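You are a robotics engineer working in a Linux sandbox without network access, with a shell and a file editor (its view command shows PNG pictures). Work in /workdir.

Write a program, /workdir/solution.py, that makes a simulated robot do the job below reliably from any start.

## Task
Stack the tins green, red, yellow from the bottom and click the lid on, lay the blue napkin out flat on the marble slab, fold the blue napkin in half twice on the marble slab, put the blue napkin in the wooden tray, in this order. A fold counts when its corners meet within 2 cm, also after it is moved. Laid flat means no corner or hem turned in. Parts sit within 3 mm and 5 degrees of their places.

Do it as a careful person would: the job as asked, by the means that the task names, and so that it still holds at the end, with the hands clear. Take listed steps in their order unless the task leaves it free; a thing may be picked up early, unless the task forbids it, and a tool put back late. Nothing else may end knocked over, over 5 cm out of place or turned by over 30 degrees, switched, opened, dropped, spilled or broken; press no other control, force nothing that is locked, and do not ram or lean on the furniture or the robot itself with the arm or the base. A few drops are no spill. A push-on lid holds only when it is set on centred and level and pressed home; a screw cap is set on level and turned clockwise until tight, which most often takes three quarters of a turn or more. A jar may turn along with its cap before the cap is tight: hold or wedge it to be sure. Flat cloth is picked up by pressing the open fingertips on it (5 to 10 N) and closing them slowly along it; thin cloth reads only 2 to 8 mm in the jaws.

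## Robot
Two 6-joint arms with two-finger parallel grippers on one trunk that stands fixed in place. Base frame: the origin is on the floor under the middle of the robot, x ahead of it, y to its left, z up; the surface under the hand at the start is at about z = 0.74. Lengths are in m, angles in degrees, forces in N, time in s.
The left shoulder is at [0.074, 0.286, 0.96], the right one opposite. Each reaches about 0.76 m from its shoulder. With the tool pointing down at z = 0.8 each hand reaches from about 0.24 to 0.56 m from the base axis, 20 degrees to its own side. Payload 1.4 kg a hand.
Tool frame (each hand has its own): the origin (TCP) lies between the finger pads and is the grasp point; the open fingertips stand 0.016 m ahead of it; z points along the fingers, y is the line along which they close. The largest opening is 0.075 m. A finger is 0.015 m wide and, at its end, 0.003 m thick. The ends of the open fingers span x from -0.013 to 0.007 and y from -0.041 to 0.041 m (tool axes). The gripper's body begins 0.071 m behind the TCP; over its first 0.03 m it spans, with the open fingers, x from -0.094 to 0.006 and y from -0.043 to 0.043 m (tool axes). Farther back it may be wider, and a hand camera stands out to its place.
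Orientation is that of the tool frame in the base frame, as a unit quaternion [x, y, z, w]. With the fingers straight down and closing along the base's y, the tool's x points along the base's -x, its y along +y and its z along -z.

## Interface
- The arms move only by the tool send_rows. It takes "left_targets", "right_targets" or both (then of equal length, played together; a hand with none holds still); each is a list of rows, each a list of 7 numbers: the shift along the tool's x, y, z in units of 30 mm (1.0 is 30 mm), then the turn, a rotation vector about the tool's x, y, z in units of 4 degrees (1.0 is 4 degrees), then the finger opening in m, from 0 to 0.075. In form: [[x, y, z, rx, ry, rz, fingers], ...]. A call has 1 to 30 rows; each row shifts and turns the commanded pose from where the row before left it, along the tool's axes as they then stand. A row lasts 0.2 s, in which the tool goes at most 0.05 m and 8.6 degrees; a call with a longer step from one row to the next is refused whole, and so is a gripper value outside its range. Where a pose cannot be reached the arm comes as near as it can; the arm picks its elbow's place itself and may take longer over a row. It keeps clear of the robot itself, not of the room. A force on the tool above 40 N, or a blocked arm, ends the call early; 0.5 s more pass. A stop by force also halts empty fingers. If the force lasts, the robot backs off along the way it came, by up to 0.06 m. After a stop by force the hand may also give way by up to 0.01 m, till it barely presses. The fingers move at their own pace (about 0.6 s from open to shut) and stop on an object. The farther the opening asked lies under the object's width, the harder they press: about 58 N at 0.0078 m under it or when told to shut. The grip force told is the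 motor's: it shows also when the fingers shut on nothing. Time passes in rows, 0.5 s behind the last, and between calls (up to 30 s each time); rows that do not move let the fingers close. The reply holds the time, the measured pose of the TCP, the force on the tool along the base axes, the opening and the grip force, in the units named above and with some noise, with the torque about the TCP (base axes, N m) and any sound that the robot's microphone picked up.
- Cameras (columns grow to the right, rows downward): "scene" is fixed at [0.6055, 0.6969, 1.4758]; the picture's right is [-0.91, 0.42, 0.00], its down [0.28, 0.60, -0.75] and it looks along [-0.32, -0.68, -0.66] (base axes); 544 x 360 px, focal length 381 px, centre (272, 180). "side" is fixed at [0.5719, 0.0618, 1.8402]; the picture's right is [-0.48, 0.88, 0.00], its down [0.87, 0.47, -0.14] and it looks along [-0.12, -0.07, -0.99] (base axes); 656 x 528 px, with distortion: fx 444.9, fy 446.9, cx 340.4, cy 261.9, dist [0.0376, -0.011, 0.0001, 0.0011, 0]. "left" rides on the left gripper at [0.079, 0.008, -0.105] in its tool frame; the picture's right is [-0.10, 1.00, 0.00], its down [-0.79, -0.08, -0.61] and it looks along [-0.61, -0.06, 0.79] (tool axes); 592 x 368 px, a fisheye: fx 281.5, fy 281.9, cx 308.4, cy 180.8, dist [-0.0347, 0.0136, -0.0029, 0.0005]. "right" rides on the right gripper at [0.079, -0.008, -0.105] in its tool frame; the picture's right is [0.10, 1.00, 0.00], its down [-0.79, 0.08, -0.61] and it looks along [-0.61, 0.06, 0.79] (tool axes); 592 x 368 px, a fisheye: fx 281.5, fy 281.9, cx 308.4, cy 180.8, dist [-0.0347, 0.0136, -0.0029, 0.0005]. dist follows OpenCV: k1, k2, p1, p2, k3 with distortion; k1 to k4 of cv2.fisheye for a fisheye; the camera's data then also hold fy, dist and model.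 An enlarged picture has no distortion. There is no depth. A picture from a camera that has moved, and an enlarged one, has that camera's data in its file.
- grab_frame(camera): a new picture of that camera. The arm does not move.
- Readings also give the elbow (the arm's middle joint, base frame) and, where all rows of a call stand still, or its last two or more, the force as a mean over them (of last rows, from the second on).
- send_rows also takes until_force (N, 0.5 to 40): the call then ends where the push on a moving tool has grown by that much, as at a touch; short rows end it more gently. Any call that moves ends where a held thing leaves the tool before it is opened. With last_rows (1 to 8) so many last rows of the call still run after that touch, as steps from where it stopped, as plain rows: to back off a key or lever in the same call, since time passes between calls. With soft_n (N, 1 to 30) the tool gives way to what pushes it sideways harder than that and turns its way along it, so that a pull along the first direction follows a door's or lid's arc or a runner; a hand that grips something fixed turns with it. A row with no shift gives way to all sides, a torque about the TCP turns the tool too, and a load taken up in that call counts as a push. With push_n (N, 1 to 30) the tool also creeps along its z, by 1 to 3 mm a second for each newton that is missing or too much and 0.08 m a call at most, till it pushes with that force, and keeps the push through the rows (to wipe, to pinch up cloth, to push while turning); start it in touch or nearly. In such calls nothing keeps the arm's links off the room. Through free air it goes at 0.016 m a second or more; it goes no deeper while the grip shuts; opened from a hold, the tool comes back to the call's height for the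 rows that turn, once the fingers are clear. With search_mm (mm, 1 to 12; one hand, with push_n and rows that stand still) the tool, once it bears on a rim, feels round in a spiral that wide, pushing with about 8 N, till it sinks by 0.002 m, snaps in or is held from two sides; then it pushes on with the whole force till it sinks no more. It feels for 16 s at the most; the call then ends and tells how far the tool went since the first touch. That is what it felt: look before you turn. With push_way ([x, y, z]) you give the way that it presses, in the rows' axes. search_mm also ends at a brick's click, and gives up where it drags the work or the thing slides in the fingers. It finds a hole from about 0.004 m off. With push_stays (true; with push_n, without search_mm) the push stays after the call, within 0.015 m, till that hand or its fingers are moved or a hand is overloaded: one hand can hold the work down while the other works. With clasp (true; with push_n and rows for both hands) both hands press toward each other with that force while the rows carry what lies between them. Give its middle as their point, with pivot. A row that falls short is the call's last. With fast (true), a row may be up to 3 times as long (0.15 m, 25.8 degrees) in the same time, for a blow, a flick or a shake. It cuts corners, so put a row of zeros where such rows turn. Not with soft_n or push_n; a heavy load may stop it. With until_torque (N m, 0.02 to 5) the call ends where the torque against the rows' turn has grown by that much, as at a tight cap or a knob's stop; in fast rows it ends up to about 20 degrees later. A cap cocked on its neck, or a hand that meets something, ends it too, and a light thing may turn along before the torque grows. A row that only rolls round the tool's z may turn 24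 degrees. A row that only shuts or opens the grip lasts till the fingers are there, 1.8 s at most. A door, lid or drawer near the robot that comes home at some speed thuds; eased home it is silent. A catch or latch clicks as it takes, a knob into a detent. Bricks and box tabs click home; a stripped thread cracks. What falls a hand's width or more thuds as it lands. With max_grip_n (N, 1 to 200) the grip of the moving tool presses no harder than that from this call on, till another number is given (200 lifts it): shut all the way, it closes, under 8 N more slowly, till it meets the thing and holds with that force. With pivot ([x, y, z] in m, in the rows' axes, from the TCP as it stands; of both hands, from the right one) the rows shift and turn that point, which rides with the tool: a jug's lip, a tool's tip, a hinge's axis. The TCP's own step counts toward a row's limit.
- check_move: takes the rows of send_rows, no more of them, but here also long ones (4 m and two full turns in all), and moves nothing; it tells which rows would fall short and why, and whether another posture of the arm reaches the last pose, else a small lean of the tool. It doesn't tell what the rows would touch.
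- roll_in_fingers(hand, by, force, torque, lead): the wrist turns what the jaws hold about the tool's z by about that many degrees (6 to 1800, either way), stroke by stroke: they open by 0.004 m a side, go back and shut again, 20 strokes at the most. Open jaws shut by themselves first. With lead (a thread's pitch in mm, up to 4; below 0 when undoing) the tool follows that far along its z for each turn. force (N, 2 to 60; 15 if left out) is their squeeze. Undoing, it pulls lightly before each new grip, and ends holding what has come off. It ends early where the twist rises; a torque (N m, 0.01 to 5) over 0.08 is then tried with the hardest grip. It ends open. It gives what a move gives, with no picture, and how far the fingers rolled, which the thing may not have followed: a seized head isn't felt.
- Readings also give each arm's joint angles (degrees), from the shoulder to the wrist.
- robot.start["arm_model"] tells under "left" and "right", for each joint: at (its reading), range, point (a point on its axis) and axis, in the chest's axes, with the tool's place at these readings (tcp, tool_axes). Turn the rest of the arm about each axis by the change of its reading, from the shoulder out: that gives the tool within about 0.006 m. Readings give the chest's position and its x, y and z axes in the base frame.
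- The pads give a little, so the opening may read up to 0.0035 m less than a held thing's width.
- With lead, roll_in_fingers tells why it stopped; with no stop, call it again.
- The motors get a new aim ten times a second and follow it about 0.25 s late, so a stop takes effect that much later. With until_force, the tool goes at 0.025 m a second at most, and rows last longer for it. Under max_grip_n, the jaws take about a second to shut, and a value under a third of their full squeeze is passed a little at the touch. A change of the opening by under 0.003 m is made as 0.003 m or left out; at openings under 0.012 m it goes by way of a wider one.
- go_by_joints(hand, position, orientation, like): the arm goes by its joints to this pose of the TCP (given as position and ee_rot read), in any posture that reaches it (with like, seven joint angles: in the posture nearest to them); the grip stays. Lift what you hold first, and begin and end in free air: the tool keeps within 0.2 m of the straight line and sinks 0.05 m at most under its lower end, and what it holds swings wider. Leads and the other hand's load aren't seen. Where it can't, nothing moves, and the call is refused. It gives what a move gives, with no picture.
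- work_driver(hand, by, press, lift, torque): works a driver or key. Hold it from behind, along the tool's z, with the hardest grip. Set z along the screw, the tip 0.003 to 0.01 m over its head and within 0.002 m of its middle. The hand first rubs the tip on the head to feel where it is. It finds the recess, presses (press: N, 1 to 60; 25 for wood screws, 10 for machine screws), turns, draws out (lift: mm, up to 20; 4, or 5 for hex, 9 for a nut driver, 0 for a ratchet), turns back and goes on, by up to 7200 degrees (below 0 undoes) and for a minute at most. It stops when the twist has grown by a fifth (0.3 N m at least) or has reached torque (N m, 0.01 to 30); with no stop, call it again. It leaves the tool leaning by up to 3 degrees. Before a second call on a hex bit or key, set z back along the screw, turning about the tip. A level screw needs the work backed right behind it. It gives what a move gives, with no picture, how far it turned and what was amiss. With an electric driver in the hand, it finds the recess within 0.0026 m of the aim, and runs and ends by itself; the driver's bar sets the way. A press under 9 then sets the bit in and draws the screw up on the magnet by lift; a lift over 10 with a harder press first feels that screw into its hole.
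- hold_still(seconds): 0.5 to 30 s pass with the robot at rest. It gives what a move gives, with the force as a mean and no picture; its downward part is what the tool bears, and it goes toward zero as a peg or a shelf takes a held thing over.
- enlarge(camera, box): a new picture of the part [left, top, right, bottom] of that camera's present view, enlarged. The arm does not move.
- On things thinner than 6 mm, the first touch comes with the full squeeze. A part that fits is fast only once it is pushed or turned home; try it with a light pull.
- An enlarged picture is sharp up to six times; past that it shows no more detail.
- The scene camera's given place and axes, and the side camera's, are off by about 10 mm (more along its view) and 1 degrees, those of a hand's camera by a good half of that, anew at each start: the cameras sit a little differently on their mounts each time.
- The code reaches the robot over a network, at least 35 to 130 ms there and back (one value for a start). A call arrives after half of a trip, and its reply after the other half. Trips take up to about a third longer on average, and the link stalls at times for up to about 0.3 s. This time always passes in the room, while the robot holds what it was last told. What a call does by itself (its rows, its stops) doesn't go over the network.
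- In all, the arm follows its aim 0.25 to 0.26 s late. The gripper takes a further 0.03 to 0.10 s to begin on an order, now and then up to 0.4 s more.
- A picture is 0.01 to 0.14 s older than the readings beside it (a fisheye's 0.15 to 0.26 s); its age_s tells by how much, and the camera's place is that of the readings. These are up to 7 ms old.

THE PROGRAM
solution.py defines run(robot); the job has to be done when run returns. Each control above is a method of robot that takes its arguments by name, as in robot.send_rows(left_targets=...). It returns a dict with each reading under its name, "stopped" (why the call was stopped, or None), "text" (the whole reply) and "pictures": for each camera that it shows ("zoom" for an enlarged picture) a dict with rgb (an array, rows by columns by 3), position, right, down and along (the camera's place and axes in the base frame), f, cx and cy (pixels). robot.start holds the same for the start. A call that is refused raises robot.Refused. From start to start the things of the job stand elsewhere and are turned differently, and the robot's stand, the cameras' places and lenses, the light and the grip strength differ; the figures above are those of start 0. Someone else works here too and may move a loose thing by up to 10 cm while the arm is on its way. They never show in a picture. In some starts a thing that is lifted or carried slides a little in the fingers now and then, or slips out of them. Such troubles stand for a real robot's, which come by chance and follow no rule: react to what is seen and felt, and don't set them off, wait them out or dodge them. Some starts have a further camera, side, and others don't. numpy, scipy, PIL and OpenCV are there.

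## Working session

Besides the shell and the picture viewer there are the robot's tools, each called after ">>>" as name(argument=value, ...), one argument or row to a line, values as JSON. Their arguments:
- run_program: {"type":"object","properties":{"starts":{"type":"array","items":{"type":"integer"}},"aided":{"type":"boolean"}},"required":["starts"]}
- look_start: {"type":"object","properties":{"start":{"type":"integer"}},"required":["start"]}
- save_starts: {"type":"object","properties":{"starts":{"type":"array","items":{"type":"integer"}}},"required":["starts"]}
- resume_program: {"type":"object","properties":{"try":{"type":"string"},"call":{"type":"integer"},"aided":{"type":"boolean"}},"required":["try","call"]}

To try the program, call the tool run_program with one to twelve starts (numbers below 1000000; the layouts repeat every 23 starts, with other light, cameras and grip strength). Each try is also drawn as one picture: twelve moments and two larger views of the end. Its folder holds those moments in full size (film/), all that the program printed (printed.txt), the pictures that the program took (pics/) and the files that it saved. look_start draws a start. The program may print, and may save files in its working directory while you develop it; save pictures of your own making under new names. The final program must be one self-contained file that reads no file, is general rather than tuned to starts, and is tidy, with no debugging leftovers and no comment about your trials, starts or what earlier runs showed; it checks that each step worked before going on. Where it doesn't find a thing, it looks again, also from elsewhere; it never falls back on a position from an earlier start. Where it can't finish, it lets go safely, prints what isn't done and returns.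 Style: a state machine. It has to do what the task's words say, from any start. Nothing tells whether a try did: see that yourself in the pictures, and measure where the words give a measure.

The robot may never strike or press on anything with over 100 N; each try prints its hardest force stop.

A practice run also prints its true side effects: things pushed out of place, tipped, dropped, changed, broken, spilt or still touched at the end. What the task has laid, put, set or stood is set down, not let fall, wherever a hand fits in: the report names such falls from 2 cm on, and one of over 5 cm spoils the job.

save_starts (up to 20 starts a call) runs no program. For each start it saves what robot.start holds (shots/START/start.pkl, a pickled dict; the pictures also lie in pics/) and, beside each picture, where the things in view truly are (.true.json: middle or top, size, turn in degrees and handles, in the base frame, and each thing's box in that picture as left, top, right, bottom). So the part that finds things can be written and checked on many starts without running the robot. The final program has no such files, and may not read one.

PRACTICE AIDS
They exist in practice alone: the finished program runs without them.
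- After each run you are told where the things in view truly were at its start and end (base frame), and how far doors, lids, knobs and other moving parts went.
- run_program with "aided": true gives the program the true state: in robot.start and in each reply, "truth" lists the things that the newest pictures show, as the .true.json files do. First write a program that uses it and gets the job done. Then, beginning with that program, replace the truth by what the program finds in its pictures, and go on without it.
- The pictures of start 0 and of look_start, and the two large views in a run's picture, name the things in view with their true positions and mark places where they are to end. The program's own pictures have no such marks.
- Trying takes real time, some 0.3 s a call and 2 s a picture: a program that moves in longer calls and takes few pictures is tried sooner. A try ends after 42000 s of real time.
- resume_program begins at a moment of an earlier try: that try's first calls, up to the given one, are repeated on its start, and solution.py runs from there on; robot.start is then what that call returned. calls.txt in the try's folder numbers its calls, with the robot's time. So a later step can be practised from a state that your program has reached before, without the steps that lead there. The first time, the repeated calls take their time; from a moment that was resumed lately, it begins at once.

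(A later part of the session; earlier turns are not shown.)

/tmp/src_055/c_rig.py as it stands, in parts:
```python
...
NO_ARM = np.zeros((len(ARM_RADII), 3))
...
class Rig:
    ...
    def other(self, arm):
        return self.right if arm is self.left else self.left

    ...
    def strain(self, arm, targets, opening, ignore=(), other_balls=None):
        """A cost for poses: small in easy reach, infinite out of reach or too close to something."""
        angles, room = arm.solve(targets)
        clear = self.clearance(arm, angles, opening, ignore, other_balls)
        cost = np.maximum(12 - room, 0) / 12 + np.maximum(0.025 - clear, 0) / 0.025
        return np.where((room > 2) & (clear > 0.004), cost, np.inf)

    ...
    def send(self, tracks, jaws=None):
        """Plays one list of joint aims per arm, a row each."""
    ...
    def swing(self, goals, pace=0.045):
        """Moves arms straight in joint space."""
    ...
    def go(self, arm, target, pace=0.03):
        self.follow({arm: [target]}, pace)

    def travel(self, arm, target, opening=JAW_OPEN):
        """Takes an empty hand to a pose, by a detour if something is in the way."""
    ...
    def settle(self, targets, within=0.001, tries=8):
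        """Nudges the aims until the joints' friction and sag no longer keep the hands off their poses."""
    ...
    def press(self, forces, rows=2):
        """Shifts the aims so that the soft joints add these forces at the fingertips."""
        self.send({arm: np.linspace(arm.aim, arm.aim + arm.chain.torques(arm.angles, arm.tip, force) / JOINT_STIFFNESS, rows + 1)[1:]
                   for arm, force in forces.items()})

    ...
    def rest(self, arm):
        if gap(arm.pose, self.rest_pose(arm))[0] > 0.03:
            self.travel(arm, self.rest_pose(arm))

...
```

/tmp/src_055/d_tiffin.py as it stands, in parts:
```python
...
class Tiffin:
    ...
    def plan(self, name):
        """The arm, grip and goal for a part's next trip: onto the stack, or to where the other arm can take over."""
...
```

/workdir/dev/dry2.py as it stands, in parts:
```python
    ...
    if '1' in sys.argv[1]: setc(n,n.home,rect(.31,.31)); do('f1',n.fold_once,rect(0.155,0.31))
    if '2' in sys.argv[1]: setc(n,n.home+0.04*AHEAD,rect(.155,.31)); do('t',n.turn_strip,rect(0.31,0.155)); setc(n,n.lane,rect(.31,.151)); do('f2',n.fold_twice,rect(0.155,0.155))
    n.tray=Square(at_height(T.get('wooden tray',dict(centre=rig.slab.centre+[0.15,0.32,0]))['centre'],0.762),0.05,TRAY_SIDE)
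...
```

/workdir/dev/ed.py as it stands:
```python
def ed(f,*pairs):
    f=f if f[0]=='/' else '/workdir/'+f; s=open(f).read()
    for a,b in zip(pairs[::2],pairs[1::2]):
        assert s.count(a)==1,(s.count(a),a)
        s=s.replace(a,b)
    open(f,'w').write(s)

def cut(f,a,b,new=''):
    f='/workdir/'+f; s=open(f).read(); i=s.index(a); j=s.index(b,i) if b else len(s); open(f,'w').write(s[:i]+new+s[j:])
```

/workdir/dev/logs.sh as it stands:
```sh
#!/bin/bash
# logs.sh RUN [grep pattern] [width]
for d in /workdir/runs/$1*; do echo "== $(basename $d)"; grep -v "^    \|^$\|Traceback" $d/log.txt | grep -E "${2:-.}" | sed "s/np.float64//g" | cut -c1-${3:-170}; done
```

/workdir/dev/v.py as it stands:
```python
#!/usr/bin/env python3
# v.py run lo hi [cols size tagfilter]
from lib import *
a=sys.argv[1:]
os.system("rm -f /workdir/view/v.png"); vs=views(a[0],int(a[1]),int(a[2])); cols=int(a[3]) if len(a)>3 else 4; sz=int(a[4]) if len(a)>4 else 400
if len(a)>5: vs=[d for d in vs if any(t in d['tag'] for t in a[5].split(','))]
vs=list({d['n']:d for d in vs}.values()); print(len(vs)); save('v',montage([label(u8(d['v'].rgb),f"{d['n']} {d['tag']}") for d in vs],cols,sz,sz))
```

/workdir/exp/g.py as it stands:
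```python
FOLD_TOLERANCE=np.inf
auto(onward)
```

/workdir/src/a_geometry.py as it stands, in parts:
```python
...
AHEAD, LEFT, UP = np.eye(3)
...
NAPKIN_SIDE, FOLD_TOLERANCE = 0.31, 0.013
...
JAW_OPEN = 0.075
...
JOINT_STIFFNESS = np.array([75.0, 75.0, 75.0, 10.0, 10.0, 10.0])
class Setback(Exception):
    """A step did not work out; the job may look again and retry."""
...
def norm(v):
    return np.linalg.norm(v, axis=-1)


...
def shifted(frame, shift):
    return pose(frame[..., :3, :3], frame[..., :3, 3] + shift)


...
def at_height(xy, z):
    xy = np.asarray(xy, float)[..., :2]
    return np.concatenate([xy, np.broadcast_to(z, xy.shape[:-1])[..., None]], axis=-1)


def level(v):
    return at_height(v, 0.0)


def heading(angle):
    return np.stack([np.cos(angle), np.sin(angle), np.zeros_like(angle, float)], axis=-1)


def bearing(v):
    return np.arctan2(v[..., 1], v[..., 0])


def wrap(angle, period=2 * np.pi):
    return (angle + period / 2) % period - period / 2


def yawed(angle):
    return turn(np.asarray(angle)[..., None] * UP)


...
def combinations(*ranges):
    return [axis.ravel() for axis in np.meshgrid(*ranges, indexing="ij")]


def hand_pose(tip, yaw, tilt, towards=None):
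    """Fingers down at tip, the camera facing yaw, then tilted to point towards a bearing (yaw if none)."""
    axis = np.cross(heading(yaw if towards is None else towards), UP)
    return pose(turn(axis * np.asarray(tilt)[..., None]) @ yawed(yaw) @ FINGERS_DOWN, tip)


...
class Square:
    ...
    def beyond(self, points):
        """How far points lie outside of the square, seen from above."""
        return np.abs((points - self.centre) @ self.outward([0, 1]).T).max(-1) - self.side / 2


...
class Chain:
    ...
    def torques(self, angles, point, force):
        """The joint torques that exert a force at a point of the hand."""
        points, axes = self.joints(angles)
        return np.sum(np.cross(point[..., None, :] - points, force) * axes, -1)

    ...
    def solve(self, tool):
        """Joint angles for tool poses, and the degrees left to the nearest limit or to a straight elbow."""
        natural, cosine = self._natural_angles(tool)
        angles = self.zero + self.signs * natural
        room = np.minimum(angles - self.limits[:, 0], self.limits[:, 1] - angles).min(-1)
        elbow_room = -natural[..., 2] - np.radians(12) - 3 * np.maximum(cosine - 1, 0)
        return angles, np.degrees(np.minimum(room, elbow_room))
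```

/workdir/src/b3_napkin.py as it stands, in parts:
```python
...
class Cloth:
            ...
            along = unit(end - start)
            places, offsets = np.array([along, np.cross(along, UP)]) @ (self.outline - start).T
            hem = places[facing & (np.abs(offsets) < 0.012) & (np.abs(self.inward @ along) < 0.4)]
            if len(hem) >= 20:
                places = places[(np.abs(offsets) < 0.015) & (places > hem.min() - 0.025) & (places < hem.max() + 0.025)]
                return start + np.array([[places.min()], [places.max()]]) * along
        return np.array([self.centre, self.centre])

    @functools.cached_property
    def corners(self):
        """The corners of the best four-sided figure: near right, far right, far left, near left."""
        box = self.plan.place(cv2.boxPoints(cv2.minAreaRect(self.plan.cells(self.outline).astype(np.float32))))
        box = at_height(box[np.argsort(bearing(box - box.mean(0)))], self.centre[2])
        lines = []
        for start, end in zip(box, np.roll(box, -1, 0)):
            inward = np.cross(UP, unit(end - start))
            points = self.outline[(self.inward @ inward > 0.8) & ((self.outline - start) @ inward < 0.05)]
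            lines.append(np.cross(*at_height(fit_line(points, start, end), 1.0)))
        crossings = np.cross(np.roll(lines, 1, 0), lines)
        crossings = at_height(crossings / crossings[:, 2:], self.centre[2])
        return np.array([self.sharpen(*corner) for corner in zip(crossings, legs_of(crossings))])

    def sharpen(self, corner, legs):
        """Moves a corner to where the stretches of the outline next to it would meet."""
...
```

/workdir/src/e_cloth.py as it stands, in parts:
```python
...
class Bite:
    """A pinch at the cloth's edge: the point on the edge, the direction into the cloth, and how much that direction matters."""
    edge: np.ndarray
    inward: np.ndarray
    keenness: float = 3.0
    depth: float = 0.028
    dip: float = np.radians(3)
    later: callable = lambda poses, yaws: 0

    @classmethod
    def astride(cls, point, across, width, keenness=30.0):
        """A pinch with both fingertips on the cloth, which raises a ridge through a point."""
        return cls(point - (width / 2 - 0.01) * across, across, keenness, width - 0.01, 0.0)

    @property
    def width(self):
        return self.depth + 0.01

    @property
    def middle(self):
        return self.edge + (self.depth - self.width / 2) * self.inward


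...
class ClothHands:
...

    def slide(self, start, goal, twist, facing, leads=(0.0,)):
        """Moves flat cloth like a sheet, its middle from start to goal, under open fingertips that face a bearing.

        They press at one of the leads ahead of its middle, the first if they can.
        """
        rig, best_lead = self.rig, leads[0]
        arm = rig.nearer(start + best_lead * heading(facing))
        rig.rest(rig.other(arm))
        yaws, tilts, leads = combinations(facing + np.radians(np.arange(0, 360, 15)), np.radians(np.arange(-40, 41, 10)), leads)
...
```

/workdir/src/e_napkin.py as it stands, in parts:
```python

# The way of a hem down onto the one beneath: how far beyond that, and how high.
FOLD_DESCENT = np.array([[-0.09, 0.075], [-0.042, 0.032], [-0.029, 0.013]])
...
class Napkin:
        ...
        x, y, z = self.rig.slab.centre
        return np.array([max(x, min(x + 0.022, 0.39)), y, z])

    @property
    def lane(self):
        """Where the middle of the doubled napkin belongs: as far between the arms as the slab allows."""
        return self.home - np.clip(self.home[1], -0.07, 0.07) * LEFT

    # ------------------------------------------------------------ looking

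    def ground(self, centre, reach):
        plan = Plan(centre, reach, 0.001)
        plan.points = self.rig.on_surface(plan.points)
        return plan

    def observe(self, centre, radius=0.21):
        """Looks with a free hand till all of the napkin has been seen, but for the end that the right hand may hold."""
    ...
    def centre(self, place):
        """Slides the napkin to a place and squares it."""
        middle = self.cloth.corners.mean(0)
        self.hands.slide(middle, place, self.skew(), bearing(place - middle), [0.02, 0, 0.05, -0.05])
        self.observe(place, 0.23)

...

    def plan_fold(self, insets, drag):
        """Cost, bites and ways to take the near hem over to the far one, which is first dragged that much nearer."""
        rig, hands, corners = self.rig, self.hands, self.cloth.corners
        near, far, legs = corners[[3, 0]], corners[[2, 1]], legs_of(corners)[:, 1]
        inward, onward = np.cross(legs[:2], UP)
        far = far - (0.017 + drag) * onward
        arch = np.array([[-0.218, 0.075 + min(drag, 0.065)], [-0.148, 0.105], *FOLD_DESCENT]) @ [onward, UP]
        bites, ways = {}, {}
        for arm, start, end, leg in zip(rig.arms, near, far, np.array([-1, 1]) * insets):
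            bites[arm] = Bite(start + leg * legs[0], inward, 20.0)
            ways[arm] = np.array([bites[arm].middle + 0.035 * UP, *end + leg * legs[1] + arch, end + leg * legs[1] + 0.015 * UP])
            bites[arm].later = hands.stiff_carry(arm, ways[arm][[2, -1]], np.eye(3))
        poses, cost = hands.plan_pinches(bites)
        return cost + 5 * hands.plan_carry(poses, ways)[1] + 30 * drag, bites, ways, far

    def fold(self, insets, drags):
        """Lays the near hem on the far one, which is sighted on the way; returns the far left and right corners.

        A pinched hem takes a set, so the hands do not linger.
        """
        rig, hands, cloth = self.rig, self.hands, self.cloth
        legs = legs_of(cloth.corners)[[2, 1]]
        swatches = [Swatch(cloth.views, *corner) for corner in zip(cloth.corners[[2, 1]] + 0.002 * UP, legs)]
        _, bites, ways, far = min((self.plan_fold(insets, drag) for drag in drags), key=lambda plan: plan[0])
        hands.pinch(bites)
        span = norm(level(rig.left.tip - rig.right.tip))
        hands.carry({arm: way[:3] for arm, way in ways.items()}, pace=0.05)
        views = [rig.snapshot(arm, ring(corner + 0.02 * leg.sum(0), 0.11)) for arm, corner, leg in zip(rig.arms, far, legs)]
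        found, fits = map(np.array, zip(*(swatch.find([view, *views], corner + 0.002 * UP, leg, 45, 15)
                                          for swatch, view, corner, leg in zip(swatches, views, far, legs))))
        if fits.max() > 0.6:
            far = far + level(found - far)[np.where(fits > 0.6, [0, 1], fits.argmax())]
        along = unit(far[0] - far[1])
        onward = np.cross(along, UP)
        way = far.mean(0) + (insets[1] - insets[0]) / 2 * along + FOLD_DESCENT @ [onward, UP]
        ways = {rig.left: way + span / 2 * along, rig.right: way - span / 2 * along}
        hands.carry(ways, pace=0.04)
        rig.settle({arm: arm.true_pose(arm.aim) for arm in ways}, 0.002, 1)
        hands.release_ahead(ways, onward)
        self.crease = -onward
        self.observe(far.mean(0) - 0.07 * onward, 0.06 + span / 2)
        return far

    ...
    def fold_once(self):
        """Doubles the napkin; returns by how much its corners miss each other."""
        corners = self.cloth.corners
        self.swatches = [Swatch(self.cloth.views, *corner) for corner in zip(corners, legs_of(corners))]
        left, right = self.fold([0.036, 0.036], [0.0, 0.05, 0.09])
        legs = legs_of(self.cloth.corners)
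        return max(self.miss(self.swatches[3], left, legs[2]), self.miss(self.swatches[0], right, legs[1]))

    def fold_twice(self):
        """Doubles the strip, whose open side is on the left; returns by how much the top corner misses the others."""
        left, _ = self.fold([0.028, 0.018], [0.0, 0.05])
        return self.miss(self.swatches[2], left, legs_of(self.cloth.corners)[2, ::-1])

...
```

```bash
cd /workdir && python3 - <<'EOF'
import sys; sys.path.insert(0,'dev')
from ed import *
cut('src/e_napkin.py',"    @property\n    def lane(self):","    # ------------------------------------------------------------ looking",'''    @functools.cached_property
    def lane(self):
        """Where the middle of the lengthwise strip belongs: where the two hands, close together, fold it most easily."""
        strip = np.array([[-2, -1, 0], [2, -1, 0], [2, 1, 0], [-2, 1, 0]]) * NAPKIN_SIDE / 4
        return min((self.home + aside * LEFT for aside in (-0.07, -0.035, 0.0, 0.035)),
                   key=lambda middle: self.plan_fold(middle + strip, STRIP_INSETS, 0.0)[0])

''')
ed('src/e_napkin.py',"def plan_fold(self, insets, drag):","def plan_fold(self, corners, insets, drag):","rig, hands, corners = self.rig, self.hands, self.cloth.corners","rig, hands = self.rig, self.hands",
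"self.plan_fold(insets, drag)","self.plan_fold(cloth.corners, insets, drag)","[0.036, 0.036]","SHEET_INSETS","[0.028, 0.018]","STRIP_INSETS",
"# The way of a hem down","# How far from the left and the right corner a hem is pinched for a fold.\nSHEET_INSETS, STRIP_INSETS = (0.036, 0.036), (0.028, 0.018)\n# The way of a hem down")
cut('src/e_cloth.py',"    def slide(self",None,'''    def plan_slide(self, arm, start, goal, twist, facing, leads):
        """The cost of sliding cloth with an arm, that arm, and its hand's poses."""
        rig, best_lead = self.rig, leads[0]
        yaws, tilts, leads = combinations(facing + np.radians(np.arange(0, 360, 15)), np.radians(np.arange(-40, 41, 10)), leads)
        shares = np.linspace(0, 1, int(max(norm(goal - start) / 0.014, abs(twist) / 0.08)) + 4)[:, None]
        chords = shares * np.sinc(shares * twist / 2 / np.pi) / np.sinc(twist / 2 / np.pi)
        middles = start + chords[..., None] * (yawed((shares - 1) * twist / 2) @ (goal - start))
        tips = middles + leads[:, None] * heading(facing + shares * twist)
        poses = hand_pose(at_height(tips, rig.slab.centre[2] + 0.006), yaws + shares * twist, tilts)
        stations = poses[np.linspace(0, len(poses) - 1, 5).astype(int)]
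        costs = (sum(rig.strain(arm, shifted(stations, lift * UP), JAW_OPEN, (), NO_ARM).sum(0) for lift in (0, 0.035))
                 + 2 * wrap(yaws - facing, np.pi) ** 2 + tilts ** 2 + 30 * np.abs(leads - best_lead)
                 + 300 * np.maximum(rig.slab.beyond(tips).max(0) + 0.015, 0))
        return costs.min(), arm, poses[:, costs.argmin()]

    def slide(self, start, goal, twist, facing, leads):
        """Moves flat cloth like a sheet, its middle from start to goal, under open fingertips that face a bearing.

        They press at one of the leads ahead of its middle, the first if they can.
        """
        rig = self.rig
        cost, arm, poses = min((self.plan_slide(arm, start, goal, twist, facing, leads) for arm in rig.arms), key=lambda plan: plan[0])
        if np.isinf(cost):
            raise Setback("the napkin cannot be slid there")
        rig.rest(rig.other(arm))
        rig.travel(arm, shifted(poses[0], 0.035 * UP))
        rig.go(arm, poses[0], 0.015)
        rig.settle({arm: poses[0]}, 0.0015, 2)
        rig.press({arm: -6 * UP}, 3)
        angles, touched = arm.solve(poses)[0], arm.tip
        track = angles + arm.chain.torques(angles, poses[:, :3, 3], -6 * UP) / JOINT_STIFFNESS
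        rig.send({arm: track[1:] - track[0] + arm.aim})
        lag = level(poses[-1, :3, 3] - poses[0, :3, 3] + touched - arm.tip)
        rig.swing({arm: arm.aim + arm.solve(shifted(poses[-1], lag))[0] - angles[-1]}, 0.012)
        rig.swing({arm: arm.solve(shifted(arm.pose, 0.002 * UP))[0]}, 0.015)
        rig.go(arm, shifted(poses[-1], 0.035 * UP), 0.015)
''')
EOF
cd dev; sed -i 's/setc(n,n.lane,rect(.31,.151));/setc(n,n.lane,rect(.31,.151)); print("lane",(n.lane-n.home)[1].round(2),end="");/' dry2.py; (python3 dry2.py 23 0 1 4 5 7 9 > /tmp/a & python3 dry2.py 23 14 2 3 16 17 20 > /tmp/b; wait); cat /tmp/a /tmp/b; cd ..; dev/x.sh exp/common.py exp/g.py && python3 -c "import solution"
```

```text
0 [ 0.46 -0.06] | t slid r 17/30/-0 slid l -0/20/0 lane -0.04| f2 p1.3 c1.2 c0.7 x [0.52, 0.52] ['-74/37/-2', '88/31/2'] | t slid r 4/10/-0 slid l -87/10/-0 | put p0.1 c0.3 
1 [ 0.41 -0.01] | t slid l 18/20/0 slid l 0/-10/0 lane -0.07| f2 p1.3 c1.3 c0.7 x [0.52, 0.52] ['-74/36/-2', '81/31/1'] | t slid r -13/-0/-0 slid l -87/-0/-0 | put p0.0 c0.3 
4 [0.36 0.14] | t slid l 18/-0/0 slid l 0/-10/0 lane 0.0| f2 p3.4 c1.2 c0.6 x [0.49, 0.49] ['89/-18/-1', '82/34/1'] | t slid l 19/-10/0 slid l -87/-10/-0 | put p0.0 c0.3 
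5 [0.41 0.19] | t slid l 19/-0/0 slid l 0/-10/0 lane -0.07| f2 p1.7 c1.3 c0.7 x [0.52, 0.52] ['-82/31/-1', '75/43/1'] | t slid l -13/-0/0 slid l -87/-0/-0 | put p0.1 c0.4 
7 [0.46 0.29] | t slid l 18/10/0 slid l 0/-0/0 lane -0.07| f2 p4.3 c1.0 c0.9 x [0.52, 0.52] ['-90/40/0', '83/32/-11'] | t slid l -11/-0/-0 slid l -87/0/-0 | put p0.6 c0.3 
9 [ 0.36 -0.06] | t slid r 17/10/-0 slid l 0/-10/0 lane -0.07| f2 p3.4 c1.2 c0.6 x [0.49, 0.49] ['-82/34/-1', '-89/-18/1'] | t slid r -11/-10/-0 slid l -87/-10/-0 | put p0.0 c0.3 
14 [ 0.46 -0.06] | t slid r 17/30/-0 slid l -0/20/0 lane -0.04| f2 p1.3 c1.3 c0.7 x [0.52, 0.52] ['-74/37/-2', '88/31/2'] | t slid r 4/10/-0 slid l -87/10/-0 | put p2.8 c0.5 
2 [ 0.41 -0.01] | t slid l 18/20/0 slid l 0/-10/0 lane -0.07| f2 p1.3 c1.3 c0.7 x [0.52, 0.52] ['-74/36/-2', '81/31/1'] | t slid r -13/-0/-0 slid l -87/-0/-0 | put p0.0 c0.2 
3 [ 0.41 -0.01] | t slid l 18/20/0 slid l 0/-10/0 lane -0.04| f2 p1.3 c1.4 c0.5 x [0.52, 0.52] ['-81/35/-2', '98/36/-11'] | t slid r 5/-0/-0 slid l -87/-0/-0 | put p0.0 c0.2 
16 [ 0.51 -0.01] | t slid r 33/30/-0 slid l 15/30/0 lane -0.04| f2 p3.1 c1.0 c0.8 x [0.57, 0.57] ['-72/41/-3', '80/30/2'] | t slid r 3/20/-0 slid l -87/-0/-0 | put p6.0 c0.9 
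17 [ 0.51 -0.11] | t slid r 18/30/0 slid r 120/30/0 lane -0.04| f2 p4.3 c1.0 c1.1 x [0.57, 0.57] ['-82/34/10', '82/39/1'] | t slid r 3/10/-0 slid r -72/0/-0 | put p6.1 c0.8 
20 [ 0.51 -0.01] | t slid r 33/30/-0 slid l 45/30/0 lane -0.04| f2 p3.0 c1.0 c0.8 x [0.57, 0.57] ['-72/41/-3', '80/30/2'] | t slid r 3/20/-0 slid l -87/-0/-0 | put p1.5 c0.5 
```

>>> resume_program(
  try="054_start15",
  call=286,
  aided=true,
)

```text
start 15: the program ran to its end; ended at 670 s after 182 calls; force stops 0; side effects: none; picture: runs/065_start15/film.png
truly, at the start (base frame, m): green tiffin tin middle [0.295, 0.54, 0.763], turned -90.0 degrees; red tiffin tin middle [0.307, 0.056, 0.763], turned -113.0 degrees; yellow tiffin tin middle [0.277, 0.66, 0.763], turned 119.0 degrees; tiffin lid middle [0.272, -0.083, 0.754], turned 131.0 degrees; blue napkin middle [0.556, 0.024, 0.76], its own corners [[0.559, 0.053, 0.741], [0.631, -0.002, 0.742], [0.59, 0.061, 0.778], [0.464, 0.024, 0.741]], 21% lying open; marble slab top [0.41, 0.29, 0.75], turned -90.0 degrees; lunch tray top [0.468, 0.6, 0.745], turned -89.0 degrees; wooden tray middle [0.468, 0.6, 0.751], turned -89.0 degrees
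truly, at the end (base frame, m): green tiffin tin middle [0.295, 0.54, 0.763], turned -90.0 degrees; red tiffin tin middle [0.295, 0.541, 0.803], turned -43.0 degrees; yellow tiffin tin middle [0.295, 0.542, 0.843], turned 121.0 degrees; tiffin lid middle [0.295, 0.542, 0.874], turned -148.0 degrees; blue napkin middle [0.468, 0.603, 0.751], its own corners [[0.523, 0.523, 0.76], [0.514, 0.556, 0.772], [0.562, 0.54, 0.746], [0.52, 0.568, 0.753]], 26% lying open; marble slab top [0.41, 0.29, 0.75], turned -90.0 degrees; lunch tray top [0.468, 0.6, 0.745], turned -89.0 degrees; wooden tray middle [0.468, 0.6, 0.751], turned -89.0 degrees
```

```bash
cd /workdir/dev && ./logs.sh 065 . 250 | grep -v "NAP\|STATE\|seen"; python3 v.py 065 0 999 6 300
```

```text
== 065_start15
22:15:57
[286 381s 0r] FROM ('054_start15', 286, 286)
[295 393s 12r]   SHAPE find_napkin -> fold_once sides [308, 299, 312, 314] cg [4, 2, 1, 6] eg 6 true [313, 300, 307, 314] [437, 435] 0.96
[304 416s 44r]   drawn [('left', 1.8, [-6, -1, 3], 'yaw -87 z [ 0.03  0.16 -0.99]'), ('right', 1.8, [-1, -3, 1], 'yaw 87 z [ 0.08  0.56 -0.82]')]
[310 421s 63r]   swatch low shift [6, -11] fit 0.98 true-found [[1, 0, -1]]
[310 421s 63r]   swatch low shift [-6, -14] fit 0.99 true-found [[-4, -1, -1]]
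[313 424s 76r]   landed [([2, 0, 1], [0.04, 0.16, -0.99], [[2, 23, 15], [28, 29, -13]]), ([2, 2, 1], [0.07, 0.57, -0.82], [[28, -29, -13], [-8, -25, 8]])]
[326 443s 100r]   swatch top shift [-13, -3] fit 0.94 true-found [[2, 3, -1], [14, 3, -4]]
[326 443s 100r]   swatch top shift [4, 2] fit 0.8 true-found [[-4, -1, -4]]
[326 443s 100r]   SHAPE fold_once -> turn_strip sides [155, 299, 156, 327] cg [2, 2, 2, 2] eg 3 true [12, 301, 63, 271] [301, 274] 0.49
[328 443s 101r] SPREAD fold_once [12, 63] [[444, 434, 4], [456, 434, 1], [455, 133, 1], [408, 166, 27]] top 27
[348 475s 186r]   SHAPE turn_strip -> fold_twice sides [320, 158, 305, 167] cg [3, 1, 2, 2] eg 6 true [12, 310, 66, 272] [308, 276] 0.49
[349 475s 188r] SPREAD turn_strip [12, 66] [[262, 289, 4], [261, 301, 1], [570, 279, 1], [528, 235, 26]] top 26
[358 500s 242r]   REPLY send_rows stopped in row 9 (right hand): the held thing left the tool; the commanded pose is now the measured one ['stopped in row 9 (right hand): the held thing left the tool; the commanded pose is now the measured one'] [-7.
[359 501s 248r]   drawn [('left', 2.1, [-5, -2, 6], 'yaw -93 z [ 0.01 -0.49 -0.87]'), ('right', 2.1, [2, 3, 6], 'yaw 81 z [ 0.14  0.58 -0.8 ]')]
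[360 501s 251r] SETBACK fold_twice Refused('row 2 steps farther than a row can; nothing moved') ['fold_twice', 'fold_twice', 'fold', 'carry', '_fo', 'follow', 'send', 'call', 'call', '_answer']
[363 505s 260r] SPREAD fold_twice [7, 67] [[244, 267, 2], [246, 274, 1], [548, 273, 1], [507, 226, 26]] top 26
[367 513s 267r]   SHAPE find_napkin -> centre sides [315, 166, 303, 178] cg [15, 7, 1, 9] eg 15 true [7, 302, 67, 267] [304, 267] 0.48
[380 537s 309r]   SHAPE centre -> fold_twice sides [312, 156, 305, 157] cg [1, 3, 3, 7] eg 6 true [6, 306, 67, 271] [308, 270] 0.49
[387 557s 350r]   REPLY send_rows stopped in row 9 (left hand): the held thing left the tool; the commanded pose is now the measured one ['stopped in row 9 (left hand): the held thing left the tool; the commanded pose is now the measured one'] [-12.9
[388 558s 354r]   drawn [('left', 2.1, [-4, -1, 6], 'yaw -88 z [ 0.07 -0.56 -0.82]'), ('right', 8.4, [2, 0, 6], 'yaw 87 z [ 0.1   0.66 -0.74]')]
[394 562s 378r]   swatch low shift [0, 8] fit 0.82 true-found [[-1, 4, -1]]
[394 562s 378r]   swatch low shift [31, 17] fit 0.65 true-found []
[397 566s 400r]   landed [([1, 0, 0], [0.07, -0.57, -0.82], [[-1, 9, -6], [0, 2, -6], [4, 52, -12], [-7, 5, -11]]), ([4, 3, 8], [0.28, 0.64, -0.72], [])]
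[416 587s 433r]   swatch top shift [-11, 12] fit 0.42 true-found [[15, -20, 10], [-3, -42, 21], [-13, 8, -4], [-21, -41, 4]]
[419 591s 437r]   SHAPE fold_twice -> turn_packet sides [155, 172, 149, 159] cg [3, 19, 1, 1] eg 10 true [30, 57, 50, 42] [42, 25] 0.26
[420 591s 437r] SPREAD fold_twice [30, 42, 42, 57, 25, 50] [[490, 296, 15], [472, 274, 26], [462, 324, 1], [454, 275, 9]] top 27
[443 627s 562r]   SHAPE turn_packet -> put_away sides [163, 153, 161, 157] cg [16, 2, 1, 1] eg 10 true [31, 57, 51, 44] [42, 25] 0.26
[444 627s 563r] SPREAD turn_packet [31, 42, 44, 57, 25, 51] [[481, 253, 15], [473, 281, 26], [520, 261, 1], [483, 296, 8]] top 26
[451 644s 633r]   drawn [('left', 6.3, [-6, 4, 4], 'yaw 87 z [-0.01  0.3  -0.95]')]
[467 669s 691r]   SHAPE put_away -> done sides [168, 153, 146, 157] cg [16, 1, 1, 3] eg 10 true [36, 57, 51, 46] [45, 23] 0.26
[468 669s 692r] SPREAD put_away [36, 45, 46, 57, 23, 51] [[523, 523, 10], [514, 556, 22], [562, 540, -4], [520, 568, 3]] top 22
[468 669s 692r] END
34
```

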